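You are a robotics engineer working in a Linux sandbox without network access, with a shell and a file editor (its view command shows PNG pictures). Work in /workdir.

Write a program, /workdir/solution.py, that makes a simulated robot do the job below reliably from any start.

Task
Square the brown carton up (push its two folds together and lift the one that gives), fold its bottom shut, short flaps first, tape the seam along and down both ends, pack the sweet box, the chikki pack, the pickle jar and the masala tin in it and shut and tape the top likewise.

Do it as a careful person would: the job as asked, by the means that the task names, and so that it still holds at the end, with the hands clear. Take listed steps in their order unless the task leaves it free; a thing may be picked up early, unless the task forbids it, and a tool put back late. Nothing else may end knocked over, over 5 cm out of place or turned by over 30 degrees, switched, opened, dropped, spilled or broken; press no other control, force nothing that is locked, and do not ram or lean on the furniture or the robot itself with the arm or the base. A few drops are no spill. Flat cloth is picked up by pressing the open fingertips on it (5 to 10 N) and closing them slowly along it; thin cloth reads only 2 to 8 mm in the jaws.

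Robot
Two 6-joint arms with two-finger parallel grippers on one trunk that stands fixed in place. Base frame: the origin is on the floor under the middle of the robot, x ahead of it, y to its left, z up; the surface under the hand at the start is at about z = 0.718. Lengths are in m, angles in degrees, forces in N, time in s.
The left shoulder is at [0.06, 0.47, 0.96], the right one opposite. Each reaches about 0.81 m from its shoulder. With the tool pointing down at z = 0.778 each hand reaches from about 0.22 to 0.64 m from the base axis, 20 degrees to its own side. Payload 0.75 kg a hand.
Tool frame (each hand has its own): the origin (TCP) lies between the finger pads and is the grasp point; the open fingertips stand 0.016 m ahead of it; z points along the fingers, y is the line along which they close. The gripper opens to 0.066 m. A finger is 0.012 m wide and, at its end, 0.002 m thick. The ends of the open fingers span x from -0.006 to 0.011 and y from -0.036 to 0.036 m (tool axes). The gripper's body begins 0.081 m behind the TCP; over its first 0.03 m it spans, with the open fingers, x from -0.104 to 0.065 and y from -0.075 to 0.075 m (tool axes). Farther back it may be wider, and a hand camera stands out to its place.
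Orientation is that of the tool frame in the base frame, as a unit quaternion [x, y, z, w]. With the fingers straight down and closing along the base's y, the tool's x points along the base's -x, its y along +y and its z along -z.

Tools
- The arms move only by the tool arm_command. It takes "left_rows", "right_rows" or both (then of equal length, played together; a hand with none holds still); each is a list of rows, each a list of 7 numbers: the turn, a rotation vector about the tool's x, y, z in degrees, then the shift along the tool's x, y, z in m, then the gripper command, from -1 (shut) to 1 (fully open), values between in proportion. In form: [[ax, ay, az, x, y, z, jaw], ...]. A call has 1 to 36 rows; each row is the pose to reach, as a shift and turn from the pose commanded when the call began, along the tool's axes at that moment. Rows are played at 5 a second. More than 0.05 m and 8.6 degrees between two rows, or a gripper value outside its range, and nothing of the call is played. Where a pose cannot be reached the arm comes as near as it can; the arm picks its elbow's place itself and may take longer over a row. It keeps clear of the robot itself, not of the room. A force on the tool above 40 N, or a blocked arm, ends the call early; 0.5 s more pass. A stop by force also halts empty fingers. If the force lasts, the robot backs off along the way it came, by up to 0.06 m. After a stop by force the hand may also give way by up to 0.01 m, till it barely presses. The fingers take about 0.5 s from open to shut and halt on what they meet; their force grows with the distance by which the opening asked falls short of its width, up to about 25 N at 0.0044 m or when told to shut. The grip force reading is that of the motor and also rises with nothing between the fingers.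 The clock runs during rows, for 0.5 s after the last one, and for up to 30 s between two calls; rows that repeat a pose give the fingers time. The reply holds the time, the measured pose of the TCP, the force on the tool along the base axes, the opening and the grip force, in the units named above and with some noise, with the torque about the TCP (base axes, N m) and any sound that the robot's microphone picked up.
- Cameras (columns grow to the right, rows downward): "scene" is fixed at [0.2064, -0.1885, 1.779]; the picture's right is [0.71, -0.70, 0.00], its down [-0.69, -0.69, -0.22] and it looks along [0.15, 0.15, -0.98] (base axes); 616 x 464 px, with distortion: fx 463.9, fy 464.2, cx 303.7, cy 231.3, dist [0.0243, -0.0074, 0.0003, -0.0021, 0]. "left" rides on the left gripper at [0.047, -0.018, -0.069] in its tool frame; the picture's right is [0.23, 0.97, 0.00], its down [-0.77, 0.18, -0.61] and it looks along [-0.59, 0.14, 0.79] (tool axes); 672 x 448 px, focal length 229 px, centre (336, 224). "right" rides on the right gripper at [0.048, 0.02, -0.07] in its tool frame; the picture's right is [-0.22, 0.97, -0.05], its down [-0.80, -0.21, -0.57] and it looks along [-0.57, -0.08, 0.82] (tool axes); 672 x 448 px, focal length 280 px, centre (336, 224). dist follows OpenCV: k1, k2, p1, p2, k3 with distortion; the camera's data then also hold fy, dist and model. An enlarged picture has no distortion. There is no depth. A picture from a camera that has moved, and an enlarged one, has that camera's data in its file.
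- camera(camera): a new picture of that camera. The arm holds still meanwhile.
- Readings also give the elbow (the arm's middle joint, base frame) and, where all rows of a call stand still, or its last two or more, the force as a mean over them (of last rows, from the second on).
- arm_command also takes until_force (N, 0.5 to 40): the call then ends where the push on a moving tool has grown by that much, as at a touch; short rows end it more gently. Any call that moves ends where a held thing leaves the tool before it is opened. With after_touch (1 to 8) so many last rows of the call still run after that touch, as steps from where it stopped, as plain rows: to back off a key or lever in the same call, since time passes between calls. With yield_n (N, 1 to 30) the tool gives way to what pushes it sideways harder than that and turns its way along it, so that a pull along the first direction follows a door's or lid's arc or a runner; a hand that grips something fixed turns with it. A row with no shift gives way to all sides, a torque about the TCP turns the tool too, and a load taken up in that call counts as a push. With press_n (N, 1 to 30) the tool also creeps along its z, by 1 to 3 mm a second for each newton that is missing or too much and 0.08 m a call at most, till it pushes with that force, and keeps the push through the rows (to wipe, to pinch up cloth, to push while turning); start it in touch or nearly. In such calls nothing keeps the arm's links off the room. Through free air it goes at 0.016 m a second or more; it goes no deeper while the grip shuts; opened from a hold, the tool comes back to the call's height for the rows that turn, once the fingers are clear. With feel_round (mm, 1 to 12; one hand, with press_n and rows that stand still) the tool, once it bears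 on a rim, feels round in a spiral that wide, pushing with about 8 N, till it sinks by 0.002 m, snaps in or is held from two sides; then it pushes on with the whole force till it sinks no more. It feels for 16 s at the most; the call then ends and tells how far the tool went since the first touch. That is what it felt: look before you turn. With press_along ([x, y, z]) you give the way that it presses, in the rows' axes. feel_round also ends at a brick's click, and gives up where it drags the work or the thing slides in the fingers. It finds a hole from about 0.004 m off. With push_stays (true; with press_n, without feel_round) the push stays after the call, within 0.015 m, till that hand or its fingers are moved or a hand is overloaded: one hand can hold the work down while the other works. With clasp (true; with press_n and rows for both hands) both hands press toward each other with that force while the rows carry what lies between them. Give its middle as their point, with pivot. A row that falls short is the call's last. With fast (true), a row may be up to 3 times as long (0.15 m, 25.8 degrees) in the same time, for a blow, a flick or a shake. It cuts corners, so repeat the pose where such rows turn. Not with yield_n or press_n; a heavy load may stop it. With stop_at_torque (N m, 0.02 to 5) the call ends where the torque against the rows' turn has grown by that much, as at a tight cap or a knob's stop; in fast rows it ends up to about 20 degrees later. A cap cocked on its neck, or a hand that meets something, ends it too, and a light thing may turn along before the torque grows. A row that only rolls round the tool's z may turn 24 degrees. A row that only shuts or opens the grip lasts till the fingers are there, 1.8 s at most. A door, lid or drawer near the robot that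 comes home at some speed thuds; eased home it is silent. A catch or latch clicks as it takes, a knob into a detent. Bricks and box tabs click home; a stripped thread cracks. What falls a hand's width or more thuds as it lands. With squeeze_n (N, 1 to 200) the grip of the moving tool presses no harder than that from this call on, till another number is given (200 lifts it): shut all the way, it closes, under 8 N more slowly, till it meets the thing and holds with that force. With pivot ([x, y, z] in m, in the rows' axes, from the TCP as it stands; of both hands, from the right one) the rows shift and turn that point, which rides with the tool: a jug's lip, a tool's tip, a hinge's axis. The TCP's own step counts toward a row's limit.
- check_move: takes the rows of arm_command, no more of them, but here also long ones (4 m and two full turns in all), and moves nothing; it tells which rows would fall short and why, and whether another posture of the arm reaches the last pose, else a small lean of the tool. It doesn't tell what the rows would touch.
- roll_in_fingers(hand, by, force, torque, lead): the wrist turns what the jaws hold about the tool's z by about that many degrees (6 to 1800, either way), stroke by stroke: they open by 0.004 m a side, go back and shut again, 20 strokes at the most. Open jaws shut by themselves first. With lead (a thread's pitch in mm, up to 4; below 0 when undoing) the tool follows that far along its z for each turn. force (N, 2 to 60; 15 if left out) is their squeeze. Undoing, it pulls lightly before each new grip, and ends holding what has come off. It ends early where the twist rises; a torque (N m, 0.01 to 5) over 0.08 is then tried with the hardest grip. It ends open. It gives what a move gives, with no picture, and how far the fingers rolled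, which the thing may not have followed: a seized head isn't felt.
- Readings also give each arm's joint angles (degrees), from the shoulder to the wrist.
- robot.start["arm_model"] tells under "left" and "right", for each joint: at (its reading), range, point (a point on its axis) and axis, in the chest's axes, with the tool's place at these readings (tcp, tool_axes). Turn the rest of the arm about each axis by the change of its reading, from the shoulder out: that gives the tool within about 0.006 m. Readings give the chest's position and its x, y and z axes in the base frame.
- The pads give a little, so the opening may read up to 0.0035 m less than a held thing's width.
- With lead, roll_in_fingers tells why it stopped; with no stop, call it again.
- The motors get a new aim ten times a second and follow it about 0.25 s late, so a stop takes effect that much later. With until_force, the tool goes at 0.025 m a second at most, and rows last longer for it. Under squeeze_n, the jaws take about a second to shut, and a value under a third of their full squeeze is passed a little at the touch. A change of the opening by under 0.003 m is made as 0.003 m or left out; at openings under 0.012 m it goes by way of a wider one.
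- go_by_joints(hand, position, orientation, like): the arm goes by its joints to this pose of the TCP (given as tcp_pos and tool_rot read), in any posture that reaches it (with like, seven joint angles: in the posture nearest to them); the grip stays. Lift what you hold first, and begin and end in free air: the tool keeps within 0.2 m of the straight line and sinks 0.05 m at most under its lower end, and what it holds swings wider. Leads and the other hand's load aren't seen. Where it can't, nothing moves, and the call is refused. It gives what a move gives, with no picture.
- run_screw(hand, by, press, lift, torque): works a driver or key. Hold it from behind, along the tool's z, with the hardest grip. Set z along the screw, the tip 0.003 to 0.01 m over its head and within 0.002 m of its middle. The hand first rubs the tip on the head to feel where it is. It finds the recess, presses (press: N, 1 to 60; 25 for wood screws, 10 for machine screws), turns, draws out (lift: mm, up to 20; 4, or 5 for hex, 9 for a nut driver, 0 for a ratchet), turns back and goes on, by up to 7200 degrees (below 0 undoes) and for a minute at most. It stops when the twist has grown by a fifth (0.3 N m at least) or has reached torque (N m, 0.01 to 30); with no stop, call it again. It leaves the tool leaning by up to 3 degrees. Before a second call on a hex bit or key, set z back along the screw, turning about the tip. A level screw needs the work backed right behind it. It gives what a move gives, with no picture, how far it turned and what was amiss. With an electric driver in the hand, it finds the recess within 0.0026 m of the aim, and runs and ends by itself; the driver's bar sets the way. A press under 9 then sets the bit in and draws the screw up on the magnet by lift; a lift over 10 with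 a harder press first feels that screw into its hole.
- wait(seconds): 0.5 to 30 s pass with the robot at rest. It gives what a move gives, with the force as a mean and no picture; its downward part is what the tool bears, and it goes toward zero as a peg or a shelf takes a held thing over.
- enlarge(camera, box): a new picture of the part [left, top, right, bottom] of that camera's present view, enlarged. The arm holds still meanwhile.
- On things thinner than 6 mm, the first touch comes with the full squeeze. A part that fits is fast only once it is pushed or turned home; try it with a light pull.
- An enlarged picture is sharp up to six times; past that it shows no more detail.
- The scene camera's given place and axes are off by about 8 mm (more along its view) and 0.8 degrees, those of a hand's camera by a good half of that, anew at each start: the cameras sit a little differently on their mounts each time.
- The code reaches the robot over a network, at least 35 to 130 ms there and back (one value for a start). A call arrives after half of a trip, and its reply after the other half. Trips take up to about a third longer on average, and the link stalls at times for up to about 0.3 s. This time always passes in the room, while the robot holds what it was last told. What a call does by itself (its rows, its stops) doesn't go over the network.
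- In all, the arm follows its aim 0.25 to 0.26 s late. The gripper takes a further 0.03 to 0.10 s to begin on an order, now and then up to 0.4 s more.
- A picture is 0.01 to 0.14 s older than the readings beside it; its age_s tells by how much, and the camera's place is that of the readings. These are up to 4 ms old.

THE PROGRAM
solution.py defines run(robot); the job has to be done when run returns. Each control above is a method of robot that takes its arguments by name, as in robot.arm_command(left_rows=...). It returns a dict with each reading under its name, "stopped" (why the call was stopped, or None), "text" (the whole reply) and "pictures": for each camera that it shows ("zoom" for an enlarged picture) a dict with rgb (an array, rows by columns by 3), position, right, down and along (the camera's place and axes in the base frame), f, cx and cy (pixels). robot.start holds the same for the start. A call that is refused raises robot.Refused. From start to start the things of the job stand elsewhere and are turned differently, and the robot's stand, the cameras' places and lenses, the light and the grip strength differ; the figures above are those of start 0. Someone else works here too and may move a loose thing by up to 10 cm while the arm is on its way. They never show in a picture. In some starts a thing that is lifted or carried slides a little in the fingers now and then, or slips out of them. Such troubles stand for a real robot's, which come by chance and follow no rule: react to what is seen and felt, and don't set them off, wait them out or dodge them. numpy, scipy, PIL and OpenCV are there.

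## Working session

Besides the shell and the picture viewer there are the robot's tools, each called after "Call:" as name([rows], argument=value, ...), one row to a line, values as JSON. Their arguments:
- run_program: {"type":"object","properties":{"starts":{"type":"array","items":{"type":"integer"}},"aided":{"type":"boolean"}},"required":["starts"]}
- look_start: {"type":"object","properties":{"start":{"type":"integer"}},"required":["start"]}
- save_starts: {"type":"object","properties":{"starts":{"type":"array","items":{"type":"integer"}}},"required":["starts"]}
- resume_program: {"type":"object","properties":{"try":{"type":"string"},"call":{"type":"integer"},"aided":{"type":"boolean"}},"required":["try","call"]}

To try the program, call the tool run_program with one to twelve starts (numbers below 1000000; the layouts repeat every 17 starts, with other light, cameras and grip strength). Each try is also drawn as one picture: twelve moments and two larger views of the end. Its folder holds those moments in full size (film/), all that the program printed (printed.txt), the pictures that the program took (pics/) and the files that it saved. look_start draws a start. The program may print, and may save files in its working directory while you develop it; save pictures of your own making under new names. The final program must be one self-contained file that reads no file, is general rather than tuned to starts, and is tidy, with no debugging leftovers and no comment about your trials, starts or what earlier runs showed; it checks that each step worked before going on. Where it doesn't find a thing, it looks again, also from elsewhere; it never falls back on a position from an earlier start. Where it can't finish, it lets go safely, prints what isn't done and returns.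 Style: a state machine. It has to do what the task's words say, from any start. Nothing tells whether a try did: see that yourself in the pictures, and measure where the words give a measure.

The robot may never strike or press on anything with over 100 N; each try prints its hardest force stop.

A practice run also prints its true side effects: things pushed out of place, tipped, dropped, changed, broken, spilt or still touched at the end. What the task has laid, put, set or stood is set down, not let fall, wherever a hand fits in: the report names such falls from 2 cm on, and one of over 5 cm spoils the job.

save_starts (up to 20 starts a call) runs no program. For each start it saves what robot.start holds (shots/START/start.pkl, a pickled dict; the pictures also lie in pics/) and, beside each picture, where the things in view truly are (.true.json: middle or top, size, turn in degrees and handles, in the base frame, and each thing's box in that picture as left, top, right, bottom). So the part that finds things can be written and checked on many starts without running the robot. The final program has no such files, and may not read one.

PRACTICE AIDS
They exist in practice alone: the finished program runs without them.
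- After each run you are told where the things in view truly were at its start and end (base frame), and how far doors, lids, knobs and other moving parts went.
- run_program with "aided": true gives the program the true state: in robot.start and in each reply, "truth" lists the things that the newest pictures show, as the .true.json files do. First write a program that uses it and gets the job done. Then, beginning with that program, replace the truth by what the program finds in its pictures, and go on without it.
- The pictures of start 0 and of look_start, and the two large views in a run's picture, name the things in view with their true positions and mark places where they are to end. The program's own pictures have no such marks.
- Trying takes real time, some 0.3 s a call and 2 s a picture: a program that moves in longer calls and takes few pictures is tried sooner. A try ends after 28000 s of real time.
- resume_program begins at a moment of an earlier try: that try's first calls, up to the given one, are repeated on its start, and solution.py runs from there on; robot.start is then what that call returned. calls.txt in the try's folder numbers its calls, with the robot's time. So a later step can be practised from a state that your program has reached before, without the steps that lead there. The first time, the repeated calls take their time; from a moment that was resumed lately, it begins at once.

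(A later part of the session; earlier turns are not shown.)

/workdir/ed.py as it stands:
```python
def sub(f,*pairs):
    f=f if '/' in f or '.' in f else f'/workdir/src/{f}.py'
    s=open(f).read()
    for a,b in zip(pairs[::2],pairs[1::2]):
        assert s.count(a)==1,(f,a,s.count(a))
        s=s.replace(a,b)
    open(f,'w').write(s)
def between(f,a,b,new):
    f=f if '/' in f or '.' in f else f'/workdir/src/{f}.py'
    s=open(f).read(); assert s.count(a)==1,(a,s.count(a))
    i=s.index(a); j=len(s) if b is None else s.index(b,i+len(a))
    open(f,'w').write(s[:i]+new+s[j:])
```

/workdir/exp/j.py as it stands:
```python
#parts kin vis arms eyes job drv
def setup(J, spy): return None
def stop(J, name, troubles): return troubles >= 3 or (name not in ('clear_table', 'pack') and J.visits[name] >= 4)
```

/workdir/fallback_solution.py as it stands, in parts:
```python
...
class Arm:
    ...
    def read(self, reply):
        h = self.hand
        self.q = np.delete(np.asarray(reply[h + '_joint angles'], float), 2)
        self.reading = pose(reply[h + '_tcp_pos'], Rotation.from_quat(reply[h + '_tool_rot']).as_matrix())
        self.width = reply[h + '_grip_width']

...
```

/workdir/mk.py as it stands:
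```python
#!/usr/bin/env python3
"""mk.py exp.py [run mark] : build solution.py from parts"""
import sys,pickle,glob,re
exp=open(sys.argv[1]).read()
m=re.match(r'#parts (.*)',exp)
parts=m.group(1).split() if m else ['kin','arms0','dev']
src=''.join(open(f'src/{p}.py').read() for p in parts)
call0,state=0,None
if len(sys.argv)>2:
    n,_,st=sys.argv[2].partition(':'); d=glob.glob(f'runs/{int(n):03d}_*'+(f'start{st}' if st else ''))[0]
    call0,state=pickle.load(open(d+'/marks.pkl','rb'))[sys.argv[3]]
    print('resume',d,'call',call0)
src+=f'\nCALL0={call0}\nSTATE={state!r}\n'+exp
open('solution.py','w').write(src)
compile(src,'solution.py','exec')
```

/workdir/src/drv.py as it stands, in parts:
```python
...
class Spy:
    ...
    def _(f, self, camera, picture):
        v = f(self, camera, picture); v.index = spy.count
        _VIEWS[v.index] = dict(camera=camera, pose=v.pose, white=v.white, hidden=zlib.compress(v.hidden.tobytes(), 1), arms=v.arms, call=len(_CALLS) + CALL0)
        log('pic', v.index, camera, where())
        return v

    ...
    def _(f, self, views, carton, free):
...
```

```bash
cd /workdir && cat src/eyes.py
```

```text
# ---------------------------------------------------------------- looking

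REST = vec(-10, -10, 85, 0, 100, 0)
CELL = 0.004
FLOOR_PLAN = np.stack(np.meshgrid(np.arange(0.1, 1.0, CELL), np.arange(-0.9, 0.8, CELL), indexing='ij'), -1)
WORK_AREA = (np.abs(FLOOR_PLAN - (0.46, -0.08)) < (0.22, 0.52)).all(2)
FLAT = carton_parts(2.1)
ARM_SPREAD = vec(0.004, 0.004, 0.004, 0.3, 0.3, 0.3, 0.6, 0.6, 0.6, 2.5, 2.5, 2.5, 0.001, 0.001, 0.001, 0.4, 0.4, 0.4)
SCENE_SPREAD = vec(0.008, 0.008, 0.02, 0.8, 0.8, 0.8)
HOLD_SPREAD = vec(0.006, 0.001, 0.006, 1.0, 12, 1.0)
GOODS = {'sweet box': vec(0.12, 0.052, 0.036), 'chikki pack': vec(0.089, 0.0495, 0.028),
         'pickle jar': vec(0.0545, 0.0545, 0.0575), 'masala tin': vec(0.052, 0.052, 0.046)}
GUN_RED = [drum(0.0379, (0.0532, 0.0534)), rounded((-0.189, -0.0565), (-0.0375, -0.0152), (0.017, 0.0424), 0.0055)]
GUN_ROLL = drum(0.054, (0.004, 0.0538))
COLOURS = {'chikki pack': blue_map, 'sweet box': pink_map, 'pickle jar': yellow_map}


def plan_of(view, image, z, outside=0.0, cells=FLOOR_PLAN):
    """A picture laid out on the floor plan, for things at the height z."""
    return sample(image, view.project(np.dstack([cells, np.full(cells.shape[:2], z)])), outside)


def vote(views, colour, *heights):
    """For each cell of the floor plan, from -1 to 1, whether a column of this colour stands on it."""
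    total = 0.0
    for view in views:
        signed = (2 * colour(view) - 1) * (1 - view.hidden)
        total = total + np.min([plan_of(view, signed, z) for z in heights], 0)
    return np.clip(total, -1, 1).astype(np.float32)


def best_place(layers, yaws):
    """The x, y, yaw and score at which footprints best cover their votes; a footprint is a set of corners."""
    best = (0.0, 0.0, 0.0, -1.0)
    n = math.ceil(max(np.linalg.norm(shape[:, :2], axis=1).max() for _, shape in layers) / CELL)
    for yaw in yaws:
        score, area = 0.0, 0.0
        for votes, shape in layers:
            stamp = np.zeros((2 * n + 1, 2 * n + 1), np.float32)
            cells = (shape @ rot(EZ, yaw).T)[:, 1::-1] / CELL + n
            cv2.fillPoly(stamp, [cv2.convexHull(cells.round().astype(np.int32))], 1)
            score, area = score + cv2.filter2D(votes, -1, stamp, borderType=cv2.BORDER_CONSTANT), area + stamp.sum()
        score = cv2.GaussianBlur(score / area, (0, 0), 1)
        if score.max() > best[3]:
            best = (*FLOOR_PLAN.reshape(-1, 2)[score.argmax()], float(yaw), float(score.max()))
    return best


def cells_of(points):
    return ((np.asarray(points)[..., :2] - FLOOR_PLAN[0, 0]) / CELL).round().astype(np.int32)


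def plan_at(plan, points):
    i, j = np.moveaxis(np.clip(cells_of(points), 0, np.array(plan.shape) - 1), -1, 0)
    return plan[i, j]


def distance_plan(shapes):
    """For each cell of the floor plan, the distance to the nearest of these convex shapes."""
    free = np.ones(FLOOR_PLAN.shape[:2], np.uint8)
    for shape in shapes:
        cv2.fillPoly(free, [cv2.convexHull(cells_of(shape)[:, ::-1].copy())], 0)
    return ndimage.distance_transform_edt(free) * CELL


def coloured_part(name, size):
    """The part of one of the goods that has its telling colour, about the middle of the whole."""
    if name == 'pickle jar':
        return drum(0.482, (0.27, 0.47)) * size
    return rounded(*(size[:, None] * (-0.5, 0.5)), 0.002)


def tape_contrast(view, frame, places):
    """For places on the seam, how much they differ from the card to both sides: tape is browner, or it glints."""
    across = np.linspace(-0.05, 0.05, 21)
    px = view.project(apply(frame, np.array(places)[:, None] + across[:, None] * EY))
    colour = sample(np.dstack([view.tint * (3, 1), np.log(view.rgb.mean(2) + 4)]), px)
    middle, left, right = (np.median(colour[:, part], 1) for part in (np.abs(across) < 0.016, across > 0.032, across < -0.032))
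    return np.linalg.norm(middle - (left + right) / 2, axis=1)


def finger_parts(width):
    """Each finger's wedge and root, in the tool's axes."""
    tip = block((-0.00107, 0.0093), (0, 0.0005), (0.016,))
    middle = block((-0.0165, 0.0204), (0.004, 0.0211), (-0.034,))
    root = block((-0.028, 0.028), (0.007, 0.0265), (-0.057, -0.07))
    return [(np.vstack([end, middle]) + (0, width / 2, 0)) * (1, s, 1) for end in (tip, root) for s in (1, -1)]


class Eyes:
    """The three cameras, and what is known of how they and the arms truly stand."""

    def __init__(self, body):
        self.body = body
        self.series = []
        self.inside = FLOOR_PLAN[..., 0] - 0.17
        pictures = body.robot.start['pictures']
        self.whole = View(pictures['scene'])
        self.whites = {name: vec(0, 0, 1) for name in pictures}
        for h in HANDS:
            body[h].bracket = body[h].mount = inv(body[h].reading) @ View(pictures[h]).given
        self.adopt(np.r_[np.zeros(42), TABLE])
        self.rests = {h: min((np.r_[swing, REST[1:]] for swing in (-10, 20, 50, 85)), key=lambda q: self.hides(h, q) + q[0] / 2000) for h in HANDS}

    def hides(self, hand, q):
        """The share of the work area that the arm in this posture hides from the scene camera."""
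        self.whole.hidden[:] = 0
        self.whole.hide_balls(self.arm_balls(hand, q, OPEN))
        return plan_of(self.whole, self.whole.hidden, TABLE)[WORK_AREA].mean()

    def arm_balls(self, hand, q, width):
        upper = np.linspace(shoulder(hand) - 0.08 * EZ, forward(hand, q)[1], 8)
        return np.vstack([self.body[hand].balls(q, width), np.c_[upper, np.full(8, 0.055)]])

    def park(self, *hands):
        for h in hands:
            self.body.travel(h, self.rests[h])

    def shot(self, camera):
        return self.prepare(camera, self.body.robot.camera(camera=camera)['pictures'][camera])

    def zoom(self, at, half):
        """An enlarged scene picture that reaches `half` metres round a point."""
        size = vec(*self.whole.hidden.shape[::-1])
        span = size * min(half * self.whole.focal[1] / apply(inv(self.whole.pose), at)[2] / size[1], 0.5)
        middle = np.clip(self.whole.project(at), span, size - span)
        box = np.r_[middle - span, middle + span].round().astype(int).tolist()
        return self.prepare('scene', self.body.robot.enlarge(camera='scene', box=box)['pictures']['zoom'])

    def prepare(self, camera, picture):
        view = View(picture)
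        view.camera, view.white = camera, self.whites[camera]
        view.arms = {h: (arm.q, view.given @ inv(arm.bracket) if h == camera else arm.reading, arm.width)
                     for h, arm in self.body.arms.items()}
        self.mask(view)
        return view

    def pose_of(self, view):
        if view.camera == 'scene':
            return self.fix @ view.given
        arm = self.body[view.camera]
        return arm.truly(*view.arms[view.camera][:2]) @ arm.mount

    def mask(self, view):
        """Place the camera and mark what the robot and its stand hide from it."""
        view.pose = self.pose_of(view)
        view.hidden[:] = 0
        view.hide(apply(PLATFORM[0], block((-1, 1), (-1, 1), (-1, 1)) * (PLATFORM[1] + 0.005)))
        for h, (q, reading, width) in view.arms.items():
            if h == view.camera:
                for part in finger_parts(width):
                    view.hide(apply(self.body[h].truly(q, reading), part))
            else:
                view.hide_balls(self.arm_balls(h, q, width))

    def viewpoints(self, hand, target, near, far, count=60):
        """Free postures from which the hand's camera sees the target."""
        arm, rng, found = self.body[hand], np.random.default_rng(1), []
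        for _ in range(2500):
            away = rot(EZ, rng.uniform(-180, 180)) @ rot(EY, rng.uniform(0, 55)) @ EZ
            R = axes(-away, rot(EZ, rng.uniform(-180, 180)) @ EX) @ rot(EY, 20)
            eye = target + away * rng.uniform(near, far)
            if box_gap(np.c_[np.linspace(target, eye, 12), np.zeros(12)], PLATFORM) < 0.06:
                continue
            found += [q for q in arm.solutions(placed(R, arm.mount[:3, 3], eye))
                      if slack(q) > 10 and 30 < q[2] < 135 and abs(q[4]) > 15 and abs(q[3]) < 100 and self.body.room(hand, q) > 0.04]
            if len(found) >= count:
                break
        return found

    def search(self, hands, spots):
        """One picture of these spots after another: by the scene camera while these hands are out of its way, then by their cameras."""
        self.park(*hands)
        for at in spots:
            yield self.zoom(at, 0.28)
        for turn, at in itertools.product(range(3), spots):
            hand = min(hands, key=lambda h: np.linalg.norm(at - shoulder(h)))
            for q in self.viewpoints(hand, at, 0.3, 0.42, 3)[turn:turn + 1]:
                self.body.travel(hand, q)
                yield self.shot(hand)

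    def balance(self, views, flat=None):
        """Take the colour of the table round the flat carton as the camera's white, and note how brown the card looks to it."""
        bare, z = WORK_AREA, self.body.table
        if flat is not None:
            bare = bare & (np.abs((FLOOR_PLAN - flat[:2]) @ rot(EZ, flat[2])[:2, :2] - (WIDE / 2, 0)) > (0.23, 0.17)).any(2)
        table, whole = (np.vstack([plan_of(v, v.tint, z)[area & (plan_of(v, v.hidden, z, 1) == 0)] for v in views]) for area in (bare, WORK_AREA))
        white = np.median(table, 0)
        self.whites[views[0].camera][:] = *white, np.clip(np.percentile((whole - white).sum(1), 86), 0.34, 0.55)

    def fit_mount(self, hand, views):
        """Find the camera's seat on the hand from the fingers' edges, which stay put while the room behind them changes."""
        arm, view = self.body[hand], copy.copy(views[0])
        view.rgb, view.hidden = np.mean([v.rgb for v in views], 0), np.zeros_like(view.hidden)
        lights = np.log([cv2.GaussianBlur(v.rgb.max(2), (0, 0), 1.2) + 10 for v in views])
        slopes = np.stack(np.gradient(lights, axis=(2, 1)), -1)
        lasting = cv2.GaussianBlur((slopes / np.hypot(np.linalg.norm(slopes, axis=3, keepdims=True), 0.02)).mean(0), (0, 0), 1.5)
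        wedges = finger_parts(view.arms[hand][2])[:2]
        ends, t, _, normal = outline(view, wedges, arm.bracket, 8.0)
        points = on_edges(wedges, ends, t)
        front = points[:, 2] > -0.02
        shifts = block(*[np.linspace(-0.015, 0.015, 29)] * 2, np.linspace(-0.036, 0.036, 37))
        px = view.project(apply(inv(arm.bracket), points[front]) - shifts[:, None], np.eye(4))
        guess = np.r_[shifts[(sample(lasting, px) * normal[front]).sum((1, 2)).argmax()], 0, 0, 0]
        view.pose = arm.bracket @ twist(guess)
        for wedge in wedges:
            view.hide(np.vstack([wedge[:4], 0.22 * wedge[:4] + 0.78 * wedge[4:]]), 14)
        view.hidden = 1 - view.hidden
        p, share = fit_outline(lambda p: [(wedges, arm.bracket @ twist(p))], np.zeros(6), (0.004, 0.004, 0.009, 0.3, 0.3, 0.3),
                               [(view, -3 * lights.mean(0))], (5, 4, 3), guess)
        if share < 0.8:
            raise Trouble(f'the {hand} camera does not show the fingers clearly')
        arm.mount = arm.bracket @ twist(p)

    def find_flat(self, views):
        """The flat carton's x, y and yaw, roughly, from the first of these views that shows it."""
        for view in views:
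            self.balance([view])
            votes = vote([view], card_map, self.body.table + 0.008)
            x, y, yaw, score = best_place([(votes, block((-0.187, 0.187), (-0.131, 0.131), (0,)))], range(-180, 0, 3))
            if score > 0.4:
                return vec(x - cosd(yaw) * WIDE / 2, y - sind(yaw) * WIDE / 2, yaw)
        raise Trouble('the flat carton is not in sight')

    def calibrate(self, views, flat):
        """Fit the arms, the scene camera and the table's height to the flat carton's outline, in these and all earlier views."""
        series = self.series + [(views, flat)]
        sights = [(v, card_map(v)) for group, _ in series for v in group]

        def model(p):
            self.adopt(p[:43])
            return [(FLAT, inv(lying(*at, p[42])) @ self.pose_of(v)) for (group, _), at in zip(series, p[43:].reshape(-1, 3)) for v in group]

        places = np.concatenate([at for _, at in series])
        start = np.r_[np.zeros(42), TABLE, places]
        spread = np.r_[ARM_SPREAD, ARM_SPREAD, SCENE_SPREAD, 0.015, (0.03, 0.03, 4) * len(series)]
        known = self.known
        p = np.r_[known, places]
        for reaches in ((12,) if self.series else (70, 45, 28), (16, 9, 5, 4)):
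            p, share = fit_outline(model, start, spread, sights, reaches, p)
            self.adopt(p[:43])
            for view, _ in sights:
                self.mask(view)
        if share < 0.75:
            self.adopt(known)
            raise Trouble('the cameras do not agree on the flat carton')
        self.series = [(group, at) for (group, _), at in zip(series, p[43:].reshape(-1, 3))]
        return p[-3:]

    def adopt(self, known):
        self.known = known
        for h, own in zip(HANDS, (known[:18], known[18:36])):
            self.body[h].calibrate(own)
        self.fix = self.whole.given @ twist(known[36:42]) @ inv(self.whole.given)
        self.body.table = known[42]

    def find_table(self, views):
        """How far each cell of the floor plan lies inside the table's front and left edges, which all views show in the same place."""
        z, slopes, count = self.body.table, 0.0, 0.0
        for view in views:
            light = plan_of(view, np.log(cv2.GaussianBlur(view.rgb.mean(2), (0, 0), 1) + 10), z)
            slope = np.stack(np.gradient(cv2.GaussianBlur(light, (0, 0), 1)), -1)
            slope /= np.hypot(cv2.dilate(np.linalg.norm(slope, axis=2), np.ones((5, 5))), 0.04)[..., None]
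            seen = cv2.erode(1 - plan_of(view, view.hidden, z, 1), np.ones((9, 9)))[..., None]
            slopes, count = slopes + seen * slope, count + seen
        (x, y), smooth = np.moveaxis(FLOOR_PLAN, 2, 0), ndimage.gaussian_filter1d

        def edge(facing, band, innermost):
            out = vec(cosd(facing), sind(facing))
            beyond = ((FLOOR_PLAN @ out - innermost) * 1000).round().astype(int)
            zone = band & (beyond >= 0)
            lines, lengths = (np.bincount(beyond[zone], weights / (count[zone][:, 0] + 1)) for weights in (-slopes[zone] @ out, count[zone][:, 0]))
            lines = (smooth(lines, 4) - smooth(lines, 20)) / (smooth(lengths, 8) + 8)
            return lines.max(), out, innermost + np.argmax(lines > 0.8 * lines.max()) / 1000

        edges = max(([edge(180 + yaw, np.abs(y + 0.1) < 0.6, -0.35), edge(90 + yaw, np.abs(x - 0.55) < 0.25, 0.3)]
                     for yaw in np.arange(-24.75, 25, 0.5)), key=lambda pair: pair[0][0] + pair[1][0])
        limits = [at - FLOOR_PLAN @ out for strength, out, at in edges if strength > 0.04]
        in_scene = ndimage.distance_transform_edt(plan_of(views[0], np.ones_like(views[0].hidden), z)) * CELL
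        self.inside = np.min([x - 0.17, in_scene, *limits], 0)

    def find_leaflet(self, view):
        """The box round the leaflet's leaning board: roughly by its print, then by its lower and side edges."""
        z = self.body.table
        strips = [(vote([view], print_map, z + 0.265 * t), block((-0.21, 0.21), (0.193 * t - 0.024, 0.193 * t + 0.024), (0,)))
                  for t in (0.1, 0.37, 0.63, 0.9)]
        x, y, yaw, score = best_place(strips, range(-130, -49, 3))
        if score < 0.2:
            raise Trouble('the leaflet is not in sight')
        light = np.where(view.hidden, np.nan, np.log(cv2.GaussianBlur(view.rgb.mean(2), (0, 0), 0.8) + 4)).astype(np.float32)
        sides = np.array([np.linspace(a, b, 30) for a, b in (((-0.2, 0, 0), (0.2, 0, 0)), ((-0.21, 0, 0), (-0.21, 0.3, 0)), ((0.21, 0, 0), (0.21, 0.3, 0)))])
        inward = vec(EY, EX, -EX)[:, None] * 0.003
        shifts = block(*[np.arange(-0.05, 0.05, 0.003)] * 2, (0,))
        best = (-1.0, None)
        for turn in range(-15, 16):
            board = upright(x, y, z, yaw + turn) @ pose(R=rot(EX, 54))
            within, beyond = (sample(light, view.project(apply(board, p.reshape(-1, 3)) + shifts[:, None]), np.nan) for p in (sides + inward, sides - inward))
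            score = np.clip(np.nan_to_num(within - beyond), -0.1, 0.1).mean(1)
            if score.max() > best[0]:
                best = (score.max(), shifted(board, shifts[score.argmax()]))
        return best[1] @ pose((0, 0.164, -0.05)), vec(0.215, 0.17, 0.05)

    def find_gun(self, views):
        """The frame of the tape gun as it lies on the table, or None."""
        z = self.body.table
        layers = [(vote(views, lambda v: np.maximum(red_map(v), tape_map(v)), z + 0.053), GUN_ROLL),
                  (vote(views, red_map, z + 0.053), GUN_RED[0]), (vote(views, red_map, z + 0.02, z + 0.04), GUN_RED[1])]
        *start, score = best_place(layers, range(-180, 180, 5))
        p, share = fit_outline(lambda p: [(GUN_RED, inv(upright(p[0], p[1], z, p[2])) @ v.pose) for v in views],
                               start, (0.01, 0.01, 5), [(v, red_map(v)) for v in views], (14, 8, 4))
        return upright(p[0], p[1], z, p[2]) if score > 0.35 and share > 0.5 else None

    def find_good(self, name, view, expected=None, floor=0.0):
        """The box round one of the goods as it stands at this height over the table; None unless most of it is in sight."""
        z = self.body.table + floor
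        top = z + GOODS[name][2]
        view = copy.copy(view)
        view.hidden = view.hidden.copy()
        for part in map(corners, self.body.things['carton']):
            if part[:, 2].max() > top:
                view.hide(np.maximum(part, (-9, -9, top)), 1)
        box = self.find_coloured(name, view, z) if name in COLOURS else self.find_tin(view, expected, top)
        if box:
            lid = apply(box[0], block(*[np.linspace(-0.8, 0.8, 6)] * 2, (1,)) * box[1])
            if sample(view.hidden, view.project(lid[None]), 1).mean() < 0.4:
                return box
        return None

    def find_coloured(self, name, view, z):
        size, member = GOODS[name], COLOURS[name](view)
        shape = coloured_part(name, size) + size[2] / 2 * EZ
        yaws, tall, slides = ((0,), 0.001, (0,)) if size[0] == size[1] else (range(0, 180, 6), 0.025, (0, -0.012, 0.012))
        votes = np.where(self.inside > -0.1, vote([view], lambda _: member / 0.7, z + shape[:, 2].min(), z + shape[:, 2].max()), np.float32(-1))
        x, y, yaw, score = best_place([(votes, shape)], yaws)
        p, share = max((fit_outline(lambda p: [([shape * p[3] * (1, 1, p[4])], inv(upright(p[0], p[1], z, p[2])) @ view.pose)],
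                                    (x + slide * cosd(yaw), y + slide * sind(yaw), yaw, 1, 1), (0.01, 0.01, 6, 0.05, tall), [(view, member)], (16, 9, 5, 4))
                        for slide in slides), key=lambda fit: fit[1] - abs(fit[0][3] - 1))
        size = size * p[3] * (1, 1, p[4])
        return (upright(p[0], p[1], z + size[2] / 2, p[2]), size / 2) if score > 0.15 and share > 0.5 else None

    def find_tin(self, view, expected, z):
        """The tin's lid has the table's colour: seek a sharp ring round a plain, colourless disc."""
        cells, step = cv2.resize(FLOOR_PLAN[15:190, 100:390], None, fx=2.5, fy=2.5), CELL / 2.5
        gx, gy = np.gradient(np.log(plan_of(view, cv2.GaussianBlur(view.rgb.mean(2), (0, 0), 0.6), z, 0, cells) + 4))
        grain = (gx + 1j * gy) ** 2 / (gx * gx + gy * gy + 0.012 ** 2)
        bare = copy.copy(view)
        bare.hidden = view.hidden | (np.hypot(*tints(view)) > 0.25)
        for name in ('leaflet', 'chikki pack'):
            for box in self.body.things.get(name, ()):
                bare.hide(corners(box))
        plain = cv2.blur((1.0 - plan_of(bare, bare.hidden, z, 1, cells)) * (np.hypot(gx, gy) < 0.06), (19, 19))
        plain *= cv2.resize(self.inside[15:190, 100:390], None, fx=2.5, fy=2.5) > -0.1
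        if expected is not None:
            plain *= 1 + 0.6 * (np.linalg.norm(cells - expected[:2], axis=2) < 0.015)
        round_about = np.add.outer(np.arange(-21, 22), 1j * np.arange(-21, 22)) * step
        best = (0.0,)
        for radius in np.arange(0.0225, 0.029, 0.001):
            ring = np.exp(-((np.abs(round_about) - radius) / 0.0013) ** 2)
            ring = ring / ring.sum() * np.exp(2j * np.angle(round_about))
            score = (cv2.filter2D(grain.real, -1, ring.real) + cv2.filter2D(grain.imag, -1, ring.imag)) * plain
            best = max(best, (score.max(), radius + 0.0005, *cells.reshape(-1, 2)[score.argmax()]))
        tall = GOODS['masala tin'][2]
        return (pose((*best[2:], z - tall / 2)), vec(best[1], best[1], tall / 2)) if best[0] > 0.58 else None

    def find_held(self, hand, looks, grasp, last):
        """The tool's pose in the frame of what it holds, which may have slid and swung between the pads; or None.

        looks pairs the thing's convex parts with their colour."""
        view, mount = self.shot(hand), self.body[hand].mount
        view.hidden[:] = 0
        for part in finger_parts(self.body[hand].width):
            view.hide(apply(view.pose @ inv(mount), part))
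        sights, slid = [(view, colour(view)) for _, colour in looks], inv(grasp) @ last
        p, share = max((fit_outline(lambda p: [(parts, grasp @ twist(p) @ mount) for parts, _ in looks], np.zeros(6), HOLD_SPREAD,
                                    sights, reaches, np.r_[slid[:3, 3], rotvec(slid[:3, :3])])
                        for reaches in ((12, 6, 4), (50, 30, 16, 8, 4))), key=lambda fit: fit[1])
        return grasp @ twist(p) if share > 0.4 else None

    def find_carton(self, views, carton, free):
        """Correct the first `free` numbers of the carton's state, by the area that it covers and then by its outline."""
        table, start = self.body.table, carton.state
        sights = [(v, card_map(v)) for v in views]
        small = [cv2.resize((2 * member - 1) * (1 - v.hidden), None, fx=0.25, fy=0.25, interpolation=cv2.INTER_AREA) for v, member in sights]
        flaps = [100 if bent else 6 for bent in (carton.longs_bent, carton.shorts_bent) * 2]
        reach = vec(0.1, 0.1, 30, 40, *flaps, 25, 10, 25, 10)[:free]

        def parts(p):
            return carton.parts(table, np.r_[p, start[free:]])

        def masks(shape):
            for view, signed in zip(views, small):
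                mask = np.zeros(signed.shape, np.uint8)
                for px in np.clip((view.project(shape) - 1.5) * 4, -3e4, 3e4).astype(np.int32):
                    cv2.fillConvexPoly(mask, cv2.convexHull(px), 1, cv2.LINE_8, 4)
                yield mask

        def cover(p):
            """What shows through the opening may be of any colour."""
            shape = parts(p)
            shares = [np.where(card, signed, within * np.maximum(signed, 0)).sum() / area
                      for card, within, signed, area in zip(masks(shape), masks(shape[:4].reshape(1, -1, 3)), small, areas)]
            return sum(shares) - 0.04 * np.abs((p - start[:free]) / reach).sum()

        p = start[:free]
        areas = [max(mask.sum(), 1000) for mask in masks(parts(p))]
        for scale, count in ((1, 2), (0.5, 3), (1, free), (0.3, free), (0.15, free)):
            for step in np.diag(reach * scale)[:count]:
                p = max((p + step * k for k in np.linspace(-1, 1, 9)), key=cover)
        p, share = fit_outline(lambda p: [(shape, v.pose) for shape in [parts(p)] for v in views], p, reach * 0.1, sights, (16, 9, 5, 4))
        if share < 0.55:
            raise Trouble('the carton is not as it should be')
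        carton.state = np.r_[p, start[free:]]
```

```bash
cd /workdir && ls runs | tail -20; ls runs/074_start104; wc runs/074_start104/printed.txt; tail -5 runs/074_start104/calls.txt | cut -c1-200; cat b.sh; cat src/drv.py | head -120
```

```text
070_start108
070_start109
070_start110
070_start111
070_start112
070_start113
070_start116
070_start117
074_start104
074_start108
074_start110
074_start111
074_start114
074_start115
074_start117
074_start118
074_start222
074_start224
074_start245
074_start253
calls.pkl
calls.txt
film
film.png
log.txt
marks.pkl
pics
printed.txt
seen.pkl
solution.py
0 0 0 runs/074_start104/printed.txt
51 111.3 s camera
52 117.2 s arm_command
53 117.3 s camera
54 124.0 s arm_command
55 124.1 s enlarge
#!/bin/bash
# b.sh run [start] : brief logs
for d in /workdir/runs/$(printf %03d $1)_*start${2:-*}; do echo "== $(basename $d)"; grep -v '^ \[' $d/log.txt | sed 's/^\*//' | cut -c1-${W:-210} | tail -n ${N:-400}; done

import pickle, traceback, time, io, sys, zlib, base64
np.set_printoptions(precision=3, suppress=True, linewidth=250)
_LOG, _CALLS, _MARKS, _SEEN, _VIEWS = [], [], {}, [], {}
_T = [0.0]
TRUE_NAMES = {'tape gun': 'tape gun', 'sweet box': 'sweet', 'chikki pack': 'chikki', 'pickle jar': 'pickle', 'masala tin': 'masala'}
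PARTS = ['brown carton', 'brown carton right wall', 'brown carton back wall', 'brown carton left wall'] + [f'brown carton {s} {e} flap' for e in ('top', 'bottom') for s in ('front', 'right', 'back', 'left')]


def log(*a, level=' '):
    _LOG.append(f'{level}[{len(_CALLS)+CALL0}] ' + ' '.join(str(x) for x in a))


def brief(*a):
    log(*a, level='*')


def mm(x):
    return '(' + ' '.join(f'{v*1000:.0f}' for v in x) + ')'


class Spy:
    def __init__(self, robot):
        self._r, self.start, self.Refused = robot, robot.start, robot.Refused
        self.truth = {t['name']: t for t in robot.start.get('truth', [])}
        self.fresh, self.count, self.gauge, self.recent = set(), 0, np.eye(4), set()

    def __getattr__(self, name):
        f = getattr(self._r, name)

        def g(**kw):
            try:
                r = f(**kw)
            except self.Refused as e:
                _CALLS.append((name, kw, {'refused': str(e)}))
                brief('REFUSED', name, e)
                raise
            _CALLS.append((name, kw, {k: v for k, v in r.items() if k not in ('pictures', 'text')}))
            _T[0] = r.get('time_s', _T[0])
            self.count += bool(r.get('pictures'))
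            for line in r['text'].split('\n'):
                if 'out of reach' in line or line.startswith('stopped'):
                    log('TEXT', line, level=' ' if line.startswith('stopped') else '*')
            if r.get('heard'):
                log('HEARD', r['heard'], level=' ' if set(str(r['heard']).replace(',', '').split()) == {'rip'} else '*')
            if r.get('truth'):
                self.fresh = {t['name'] for t in r['truth']} | (self.fresh if name in ('camera', 'enlarge') else set())
                self.truth.update({t['name']: t for t in r['truth']}); self.recent |= self.fresh
            return r
        return g

    def angles(self):
        return ' '.join(''.join(w[0] for w in n.split()[2:]).upper() + f"={t['now']:.0f}" + ('' if n in self.fresh else '?')
                        for n, t in sorted(self.truth.items()) if abs(t.get('now', 0)) > 2.5 and 'back wall' not in n and 'right wall' not in n)

    def true(self, name):
        return next((t for n, t in self.truth.items() if TRUE_NAMES[name] in n and 'foot_top_z' in t), None)

    def frame(self, name):
        t = self.true(name)
        if t is None:
            return None
        F = self.gauge @ upright(*t['centre'], t['yaw'])
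        return F @ pose((0.0365, 0.0087, -0.029)) if name == GUN else F

    def carton(self):
        if not all(n in self.truth for n in PARTS[:4]):
            return ''
        t = self.truth[PARTS[0]]
        return f"C{'' if set(PARTS[:4]) <= self.fresh else '?'}{mm(apply(self.gauge, np.mean([self.truth[n]['centre'] for n in PARTS[:4]], 0)))} y{t['yaw']:.0f} t{t['tilt']:.0f} " + self.angles()


def rebuild_view(d, jpg):
    v = View.__new__(View); v.__dict__.update(d)
    v.rgb = cv2.imdecode(jpg, 1).astype(np.float32)
    logs = np.log(cv2.GaussianBlur(v.rgb, (0, 0), 0.8) + 4.0)
    v.tint = logs[..., :2] - logs[..., 1:]
    return v


def freeze(obj, spy, light=False):
    class P(pickle.Pickler):
        def persistent_id(self, o):
            if o is spy:
                return 'robot'
            if light and isinstance(o, View):
                return o.index
            if (isinstance(o, type) or callable(o)) and globals().get(getattr(o, '__name__', '')) is o:
                return o.__name__

        def reducer_override(self, o):
            if isinstance(o, View):
                return rebuild_view, ({k: v for k, v in o.__dict__.items() if k not in ('rgb', 'tint')},
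                                      cv2.imencode('.jpg', o.rgb.astype(np.uint8), [cv2.IMWRITE_JPEG_QUALITY, 85])[1])
            return NotImplemented
    f = io.BytesIO(); P(f, 4).dump(obj)
    return base64.b64encode(zlib.compress(f.getvalue(), 1))


def thaw(data, spy):
    class U(pickle.Unpickler):
        def persistent_load(self, k):
            return spy if k == 'robot' else globals()[k]
    return U(io.BytesIO(zlib.decompress(base64.b64decode(data)))).load()


def wrap_method(cls, name):
    def deco(g):
        f = getattr(cls, name)
        setattr(cls, name, lambda self, *a, **k: g(f, self, *a, **k))
    return deco


def where():
    f, out = sys._getframe(1), []
    while f:
        if isinstance(f.f_locals.get('self'), (Job, Bench)) and f.f_code.co_name not in ('step', '<lambda>', '_'):
            out.append(f.f_code.co_name)
        f = f.f_back
    return out[0] if out else '?'
```

```bash
cd /workdir && N=22 ./b.sh 74 104; for s in 108 222 245; do N=3 ./b.sh 74 $s; done
```

```text
== 074_start104
[0] #0 survey t=0
[49]   cal share 0.97
[49]   gauge (-3 -0 3) 0.5
[55] Traceback (most recent call last):
  File "solution.py", line 2393, in run
    state = J.step(state)
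  File "solution.py", line 2144, in step
    return state()
  File "solution.py", line 1625, in survey
    self.bench.seek(list(GOODS), HANDS)
    ~~~~~~~~~~~~~~~^^^^^^^^^^^^^^^^^^^^
  File "solution.py", line 1287, in seek
    names = [name for name in names if not self.spot(name, view, rough=True)]
                                           ~~~~~~~~~^^^^^^^^^^^^^^^^^^^^^^^^
  File "solution.py", line 2265, in <lambda>
    setattr(cls, name, lambda self, *a, **k: g(f, self, *a, **k))
                                             ~^^^^^^^^^^^^^^^^^^
TypeError: instrument.<locals>._() got an unexpected keyword argument 'rough'

== 074_start108
                                             ~^^^^^^^^^^^^^^^^^^
TypeError: instrument.<locals>._() got an unexpected keyword argument 'rough'

== 074_start222
                                             ~^^^^^^^^^^^^^^^^^^
TypeError: instrument.<locals>._() got an unexpected keyword argument 'rough'

== 074_start245
                                             ~^^^^^^^^^^^^^^^^^^
TypeError: instrument.<locals>._() got an unexpected keyword argument 'rough'
```

```bash
cd /workdir && sed -n 120,246p src/drv.py
```

```text
    return out[0] if out else '?'


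def instrument(spy, J):
    @wrap_method(Eyes, 'prepare')
    def _(f, self, camera, picture):
        v = f(self, camera, picture); v.index = spy.count
        _VIEWS[v.index] = dict(camera=camera, pose=v.pose, white=v.white, hidden=zlib.compress(v.hidden.tobytes(), 1), arms=v.arms, call=len(_CALLS) + CALL0)
        log('pic', v.index, camera, where())
        return v

    def record(name, self, a, r):
        _SEEN.append((name, len(_CALLS) + CALL0, J.now, freeze((a, r, self.body.table, spy.gauge, spy.truth, spy.fresh, {h: (self.body[h].tool, self.body[h].mount) for h in HANDS}), spy, True)))

    shares = []
    fit = globals()['fit_outline']
    globals()['fit_outline'] = lambda *a, **k: (r := fit(*a, **k), shares.append(r[1]))[0]

    @wrap_method(Eyes, 'find_carton')
    def _(f, self, views, carton, free):
        before, t0 = copy.deepcopy(carton), time.time()
        try:
            return f(self, views, carton, free)
        finally:
            record('find_carton', self, (views, before, free), carton)
            err = ''
            if spy.fresh & set(PARTS):
                est = carton.parts(self.body.table).mean(1); tr = apply(spy.gauge, [spy.truth[n]['centre'] for n in PARTS if n in spy.fresh])
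                d = est[np.linalg.norm(est[:, None] - tr, axis=2).argmin(0)] - tr
                err = f'err{mm(np.median(d, 0))} max{np.linalg.norm(d, axis=1).max()*1000:.0f}'
            log(f'  see{free} p{views[0].index}', mm(carton.state[:2]), carton.state[2:max(free, 3)].round().astype(int), f's{shares[-1]:.2f}', err, '|', spy.angles(), level='*' if free > 3 else ' ')

    @wrap_method(Eyes, 'calibrate')
    def _(f, self, views, flat):
        try:
            r = f(self, views, flat)
        finally:
            brief('  cal share', round(shares[-1], 2))
        if len(spy.recent & set(PARTS)) > 2:
            p = optimize.least_squares(lambda p: np.concatenate([apply(lying(*p), FLAT[i].mean(0)) - spy.truth[n]['centre'] for i, n in enumerate(PARTS) if n in spy.recent]), [0.45, 0, -90, 0.71]).x
            spy.gauge = upright(r[0], r[1], self.body.table, r[2]) @ inv(upright(p[0], p[1], p[3], p[2]))
            brief('  gauge', mm(np.r_[r[:2] - p[:2], self.body.table - p[3]]), round(r[2] - p[2], 1))
        return r

    @wrap_method(Eyes, 'find_held')
    def _(f, self, hand, looks, grasp, hold):
        r = f(self, hand, looks, grasp, hold)
        record('find_held', self, (spy.count, hand, looks, grasp, hold), r)
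        name, err = J.bench.load, ''
        if spy.true(name):
            own = (-0.0365, -0.0087, 0.029) if name == GUN else (0, 0, 0)
            err = ' '.join(mm(apply(self.body[hand].tool @ inv(H), own) - apply(spy.gauge, spy.true(name)['centre'])) for H in (r,) if H is not None)
        D = None if r is None else inv(grasp) @ r
        brief(f'  held p{spy.count}', name, f's{max(shares[-2:]):.2f}', '' if r is None else f'{mm(D[:3, 3])} {rotvec(D[:3, :3]).round(1)}', 'err', err)
        return r

    @wrap_method(Bench, 'spot')
    def _(f, self, name, *views):
        before = self.frames.get(name)
        r = f(self, name, *views)
        record('spot', self, (name, views, before), self.frames.get(name) if r else None)
        T = spy.frame(name)
        if r and T is not None:
            e = self.frames[name][:3, 3] - T[:3, 3]; a = (heading(self.frames[name][:3, 0]) - heading(T[:3, 0]) + 90) % 180 - 90
            log(f'  spot p{views[0].index}', name, mm(e), round(a), level='*' if np.linalg.norm(e[:2]) > 0.005 else ' ')
        else:
            log(f'  spot p{views[0].index}', name, r and mm(self.frames[name][:3, 3]), level='*' if not r and where() == 'reach_for' else ' ')
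        return r

    tc = globals()['tape_contrast']
    globals()['tape_contrast'] = lambda v, K, pl: (r := tc(v, K, pl), brief(f'  tape p{v.index}', (r * 100).round().astype(int)))[0]

    @wrap_method(Eyes, 'find_good')
    def _(f, self, name, view, expected=None, floor=0.0):
        r = f(self, name, view, expected, floor)
        if floor:
            record('find_good', self, (name, view, expected, floor), r)
            T, t = spy.frame(name), spy.true(name)
            brief(f'  in p{view.index}', name, r and mm(apply(inv(J.frame), r[0][:3, 3])[:2]), 'true', t and (mm(apply(inv(J.frame), T[:3, 3])), round(t['tilt'])))
        return r

    @wrap_method(Bench, 'reach_for')
    def _(f, self, name, hand, hold, *a):
        brief('  reach', name, hand, mm(self.frames[name][:2, 3]), 'tilt', round(90 - math.degrees(math.asin(min(1, -hold[2, 2])))))
        return f(self, name, hand, hold, *a)

    @wrap_method(Body, 'play')
    def _(f, self, paths, **options):
        try:
            return f(self, paths, **options)
        finally:
            load = J.bench.load and spy.true(J.bench.load)
            log(where(), *(f"{h[0].upper()}{mm(apply(self[h].tool, TIP) - self.table * EZ)}e{mm((self[h].tool - self[h].aim)[:3, 3])}w{self[h].width*1000:.0f}"
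                           f"F{mm(np.array(self.reply[h + '_wrist_force']) / 1000)}" for h in paths), spy.carton(),
                f"load{mm(apply(spy.gauge, load['centre']) - self.table * EZ)} y{load['yaw']:.0f} t{load['tilt']:.0f}" if load else '')


def run(robot):
    spy = Spy(robot)
    try:
        if STATE is None:
            J = Job(spy); name = 'survey'; J.count = 0
        else:
            J, name, truth, spy.gauge = thaw(STATE, spy)
            spy.truth = {**truth, **spy.truth}
        instrument(spy, J)
        globals()['print'] = lambda *a: brief('!!', *(str(x).split(' (the readings')[0] for x in a), [f'{f.name}:{f.lineno}' for f in traceback.extract_tb(sys.exc_info()[2]) if f.name not in ('_', '<lambda>', 'step')])
        state, troubles = setup(J, spy) or getattr(J, name), J.visits['trouble']
        while state:
            J.now = state.__name__; spy.recent = set()
            if J.now == 'square':
                J.eyes.series = []
            if len(_CALLS):
                _MARKS[f'{J.count}'] = (len(_CALLS) + CALL0, freeze((J, J.now, spy.truth, spy.gauge), spy))
            brief(f'#{J.count}', J.now, f't={_T[0]:.0f}')
            if stop(J, J.now, J.visits['trouble'] - troubles):
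                break
            J.count += 1
            state = J.step(state)
        brief('undone', len([s for s in STEPS if s not in J.done]))
    except Exception:
        brief(traceback.format_exc())
    finally:
        globals().pop('print', None)
        open('log.txt', 'w').write('\n'.join(_LOG) + '\n')
        for n, o in dict(calls=_CALLS, marks=_MARKS, seen=(_SEEN, _VIEWS)).items():
            pickle.dump(o, open(n + '.pkl', 'wb'))
```

```bash
cd /workdir && python3 - <<'E'
exec(open('ed.py').read())
sub('drv',"def _(f, self, name, *views):\n        before = self.frames.get(name)\n        r = f(self, name, *views)","def _(f, self, name, *views, **k):\n        before = self.frames.get(name)\n        r = f(self, name, *views, **k)")
E
./mk.py exp/j.py
```

```text
(no output)
```

Call:
run_program(starts=[114,115,118], aided=true)

```text
start 114: the program ran to its end; ended at 1296 s after 770 calls; force stops 0; side effects: none; picture: runs/075_start114/film.png
truly, at the start (base frame, m): brown carton middle [0.365, -0.094, 0.731], turned -38.0 degrees; sweet box middle [0.495, 0.121, 0.747], turned 17.0 degrees; brown carton inside top [0.334, -0.133, 0.808], turned -38.0 degrees; chikki pack middle [0.457, 0.24, 0.743], turned 83.0 degrees; pickle jar middle [0.375, 0.214, 0.759], turned 87.0 degrees; masala tin middle [0.323, 0.075, 0.754], turned -172.0 degrees; brown carton left wall middle [0.337, -0.073, 0.738], turned to 2.0 degrees (shut 90.0, open 0.0); brown carton left bottom flap middle [0.281, -0.143, 0.738], turned to 0.0 degrees (shut 90.0, open 0.0); brown carton front bottom flap middle [0.307, -0.168, 0.731], turned to 0.0 degrees (shut 90.0, open 0.0); brown carton left top flap middle [0.393, -0.002, 0.738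], turned to 0.0 degrees (shut 90.0, open 0.0); brown carton front top flap middle [0.423, -0.021, 0.731], turned to 0.0 degrees (shut 90.0, open 0.0); brown carton back wall middle [0.482, -0.187, 0.74], turned to 178.0 degrees (shut 90.0, open 0.0); brown carton back bottom flap middle [0.424, -0.261, 0.74], turned to 0.0 degrees (shut 90.0, open 0.0); brown carton back top flap middle [0.54, -0.113, 0.74], turned to 0.0 degrees (shut 90.0, open 0.0)
truly, at the end (base frame, m): brown carton middle [0.379, -0.154, 0.787], turned 159.0 degrees; red tape gun middle [0.431, -0.559, 0.758], turned 20.0 degrees
truly, parts that move: brown carton left wall turns from 90 (shut) to 0 (open) degrees: 2 at the start, 2 to 135 on the way, 87.4 at the end; brown carton left bottom flap turns from 90 (shut) to 0 (open) degrees: 0 at the start, 0 to 172 on the way, 89.8 at the end; brown carton front bottom flap turns from 90 (shut) to 0 (open) degrees: 0 at the start, -7 to 90.5 on the way, 90.1 at the end; brown carton left top flap turns from 90 (shut) to 0 (open) degrees: 0 at the start, -4.8 to 172 on the way, 102.1 at the end; brown carton front top flap turns from 90 (shut) to 0 (open) degrees: 0 at the start, -149.4 to 90.6 on the way, 90.5 at the end; brown carton back wall turns from 90 (shut) to 0 (open) degrees: 178 at the start, 45 to 178 on the way, 92.6 at the end; brown carton back bottom flap turns from 90 (shut) to 0 (open) degrees: 0 at the start, -7.4 to 90.5 on the way, 90.1 at the end; brown carton back top flap turns from 90 (shut) to 0 (open) degrees: 0 at the start, -152.3 to 90.6 on the way, 90.6 at the end

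start 115: the program ran to its end; ended at 1235 s after 695 calls; force stops 0; side effects: none; picture: runs/075_start115/film.png
truly, at the start (base frame, m): brown carton middle [0.452, -0.009, 0.727], turned -82.0 degrees; sweet box middle [0.499, 0.338, 0.744], turned 19.0 degrees; brown carton inside top [0.403, -0.016, 0.804], turned -82.0 degrees; chikki pack middle [0.317, 0.323, 0.74], turned 97.0 degrees; pickle jar middle [0.397, 0.206, 0.752], turned -170.0 degrees; masala tin middle [0.298, 0.195, 0.749], turned -173.0 degrees; brown carton left bottom flap middle [0.358, 0.013, 0.734], turned to 0.0 degrees (shut 90.0, open 0.0); brown carton front bottom flap middle [0.359, -0.022, 0.727], turned to 0.0 degrees (shut 90.0, open 0.0); brown carton left wall middle [0.447, 0.026, 0.734], turned to 2.0 degrees (shut 90.0, open 0.0); brown carton back bottom flap middle [0.38, -0.17, 0.736], turned to 0.0 degrees (shut 90.0, open 0.0); brown carton left top flap middle [0.536, 0.039, 0.734], turned to 0.0 degrees (shut 90.0, open 0.0); brown carton back wall middle [0.473, -0.157, 0.736], turned to 178.0 degrees (shut 90.0, open 0.0); brown carton front top flap middle [0.545, 0.004, 0.727], turned to 0.0 degrees (shut 90.0, open 0.0); brown carton back top flap middle [0.566, -0.144, 0.736], turned to 0.0 degrees (shut 90.0, open 0.0)
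truly, at the end (base frame, m): brown carton middle [0.377, -0.148, 0.783], turned 159.0 degrees; red tape gun middle [0.495, -0.378, 0.754], turned 27.0 degrees
truly, parts that move: brown carton left bottom flap turns from 90 (shut) to 0 (open) degrees: 0 at the start, 0 to 172 on the way, 89.7 at the end; brown carton front bottom flap turns from 90 (shut) to 0 (open) degrees: 0 at the start, -6.5 to 90.5 on the way, 90 at the end; brown carton left wall turns from 90 (shut) to 0 (open) degrees: 2 at the start, 2 to 135 on the way, 87.5 at the end; brown carton back bottom flap turns from 90 (shut) to 0 (open) degrees: 0 at the start, -7 to 90.6 on the way, 90.2 at the end; brown carton left top flap turns from 90 (shut) to 0 (open) degrees: 0 at the start, -1.5 to 172 on the way, 102.1 at the end; brown carton back wall turns from 90 (shut) to 0 (open) degrees: 178 at the start, 45 to 178 on the way, 92.5 at the end; brown carton front top flap turns from 90 (shut) to 0 (open) degrees: 0 at the start, -151.7 to 90.6 on the way, 90.6 at the end; brown carton back top flap turns from 90 (shut) to 0 (open) degrees: 0 at the start, -152.3 to 90.7 on the way, 90.6 at the end

start 118: the program ran to its end; ended at 1266 s after 726 calls; force stops 0; side effects: none; picture: runs/075_start118/film.png
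truly, at the start (base frame, m): brown carton middle [0.394, -0.093, 0.716], turned -82.0 degrees; sweet box middle [0.416, 0.066, 0.732], turned -168.0 degrees; brown carton inside top [0.344, -0.1, 0.793], turned -82.0 degrees; chikki pack middle [0.444, 0.218, 0.728], turned -6.0 degrees; pickle jar middle [0.286, 0.163, 0.744], turned 24.0 degrees; masala tin middle [0.553, 0.075, 0.737], turned -136.0 degrees; brown carton left bottom flap middle [0.3, -0.071, 0.723], turned to 0.0 degrees (shut 90.0, open 0.0); brown carton front bottom flap middle [0.301, -0.106, 0.716], turned to 0.0 degrees (shut 90.0, open 0.0); brown carton left wall middle [0.389, -0.058, 0.723], turned to 2.0 degrees (shut 90.0, open 0.0); brown carton back bottom flap middle [0.321, -0.255, 0.725], turned to 0.0 degrees (shut 90.0, open 0.0); brown carton back wall middle [0.414, -0.242, 0.725], turned to 178.0 degrees (shut 90.0, open 0.0); brown carton left top flap middle [0.478, -0.046, 0.723], turned to 0.0 degrees (shut 90.0, open 0.0); brown carton front top flap middle [0.487, -0.08, 0.716], turned to 0.0 degrees (shut 90.0, open 0.0); brown carton back top flap middle [0.507, -0.229, 0.725], turned to 0.0 degrees (shut 90.0, open 0.0)
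truly, at the end (base frame, m): brown carton middle [0.373, -0.153, 0.772], turned 159.0 degrees
truly, parts that move: brown carton left bottom flap turns from 90 (shut) to 0 (open) degrees: 0 at the start, 0 to 172 on the way, 89.7 at the end; brown carton front bottom flap turns from 90 (shut) to 0 (open) degrees: 0 at the start, -6.2 to 90.5 on the way, 90 at the end; brown carton left wall turns from 90 (shut) to 0 (open) degrees: 2 at the start, 2 to 135 on the way, 87.4 at the end; brown carton back bottom flap turns from 90 (shut) to 0 (open) degrees: 0 at the start, -6.4 to 90.6 on the way, 90.2 at the end; brown carton back wall turns from 90 (shut) to 0 (open) degrees: 178 at the start, 45 to 178 on the way, 92.6 at the end; brown carton left top flap turns from 90 (shut) to 0 (open) degrees: 0 at the start, -3.9 to 172 on the way, 102.1 at the end; brown carton front top flap turns from 90 (shut) to 0 (open) degrees: 0 at the start, -148.6 to 90.6 on the way, 90.6 at the end; brown carton back top flap turns from 90 (shut) to 0 (open) degrees: 0 at the start, -150.9 to 90.7 on the way, 90.6 at the end
```

```bash
cd /workdir && R=$(ls runs | tail -1 | cut -c1-3); echo $R; W=170 ./b.sh $((10#$R)) | grep -a '== 0\|!!\|undone\| tape p\|Error\| in p'
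```

```text
075
== 075_start114
[454]   tape p117 [83 82 84 83 81 81 81 80 83 84 79]
[456]   tape p120 [104 106 105]
[459]   tape p121 [35 33 32]
[533]   in p141 sweet box (-8 -4) true ('(-9 -2 -90)', 4)
[560]   in p149 chikki pack (61 -3) true ('(59 1 -92)', 0)
[588]   in p157 pickle jar (1 32) true ('(-1 32 -44)', 4)
[616]   in p164 masala tin (-1 -34) true ('(-2 -32 -49)', 4)
[762]   tape p188 [81 86 84 83 81 82 80 77 78 78 79]
[764]   tape p191 [90 83 80]
[767]   tape p192 [41 40 42]
[770] undone 0
== 075_start115
[380]   tape p99 [90 88 88 96 96 95 98 97 95 92 94]
[382]   tape p102 [108 108 109]
[385]   tape p103 [30 30 29]
[462]   in p123 sweet box (-8 -4) true ('(-8 -2 -91)', 0)
[495]   in p131 chikki pack (59 -0) true ('(57 3 -91)', 0)
[522]   in p139 pickle jar (-2 31) true ('(-2 31 -46)', 0)
[551]   in p146 masala tin (-2 -35) true ('(-2 -31 -48)', 0)
[672]   tape p167 [91 89 95 95 97 99 99 97 95 96 95]
[674]   tape p170 [79 75 72]
[677]   tape p171 [35 30 30]
[695] undone 0
== 075_start118
[416]   tape p107 [95 95 96 94 94 93 93 89 90 90 91]
[418]   tape p110 [100 100  97]
[421]   tape p111 [28 28 28]
[498]   in p131 sweet box (-10 2) true ('(-10 0 -92)', 0)
[525]   in p139 chikki pack (60 -2) true ('(60 -1 -93)', 0)
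[554]   in p147 pickle jar (-2 32) true ('(-2 31 -46)', 0)
[581]   in p154 masala tin (-3 -31) true ('(-3 -35 -53)', 0)
[703]   tape p175 [96 94 92 95 92 92 91 91 89 89 93]
[705]   tape p178 [80 73 65]
[708]   tape p179 [37 33 35]
[726] undone 0
```

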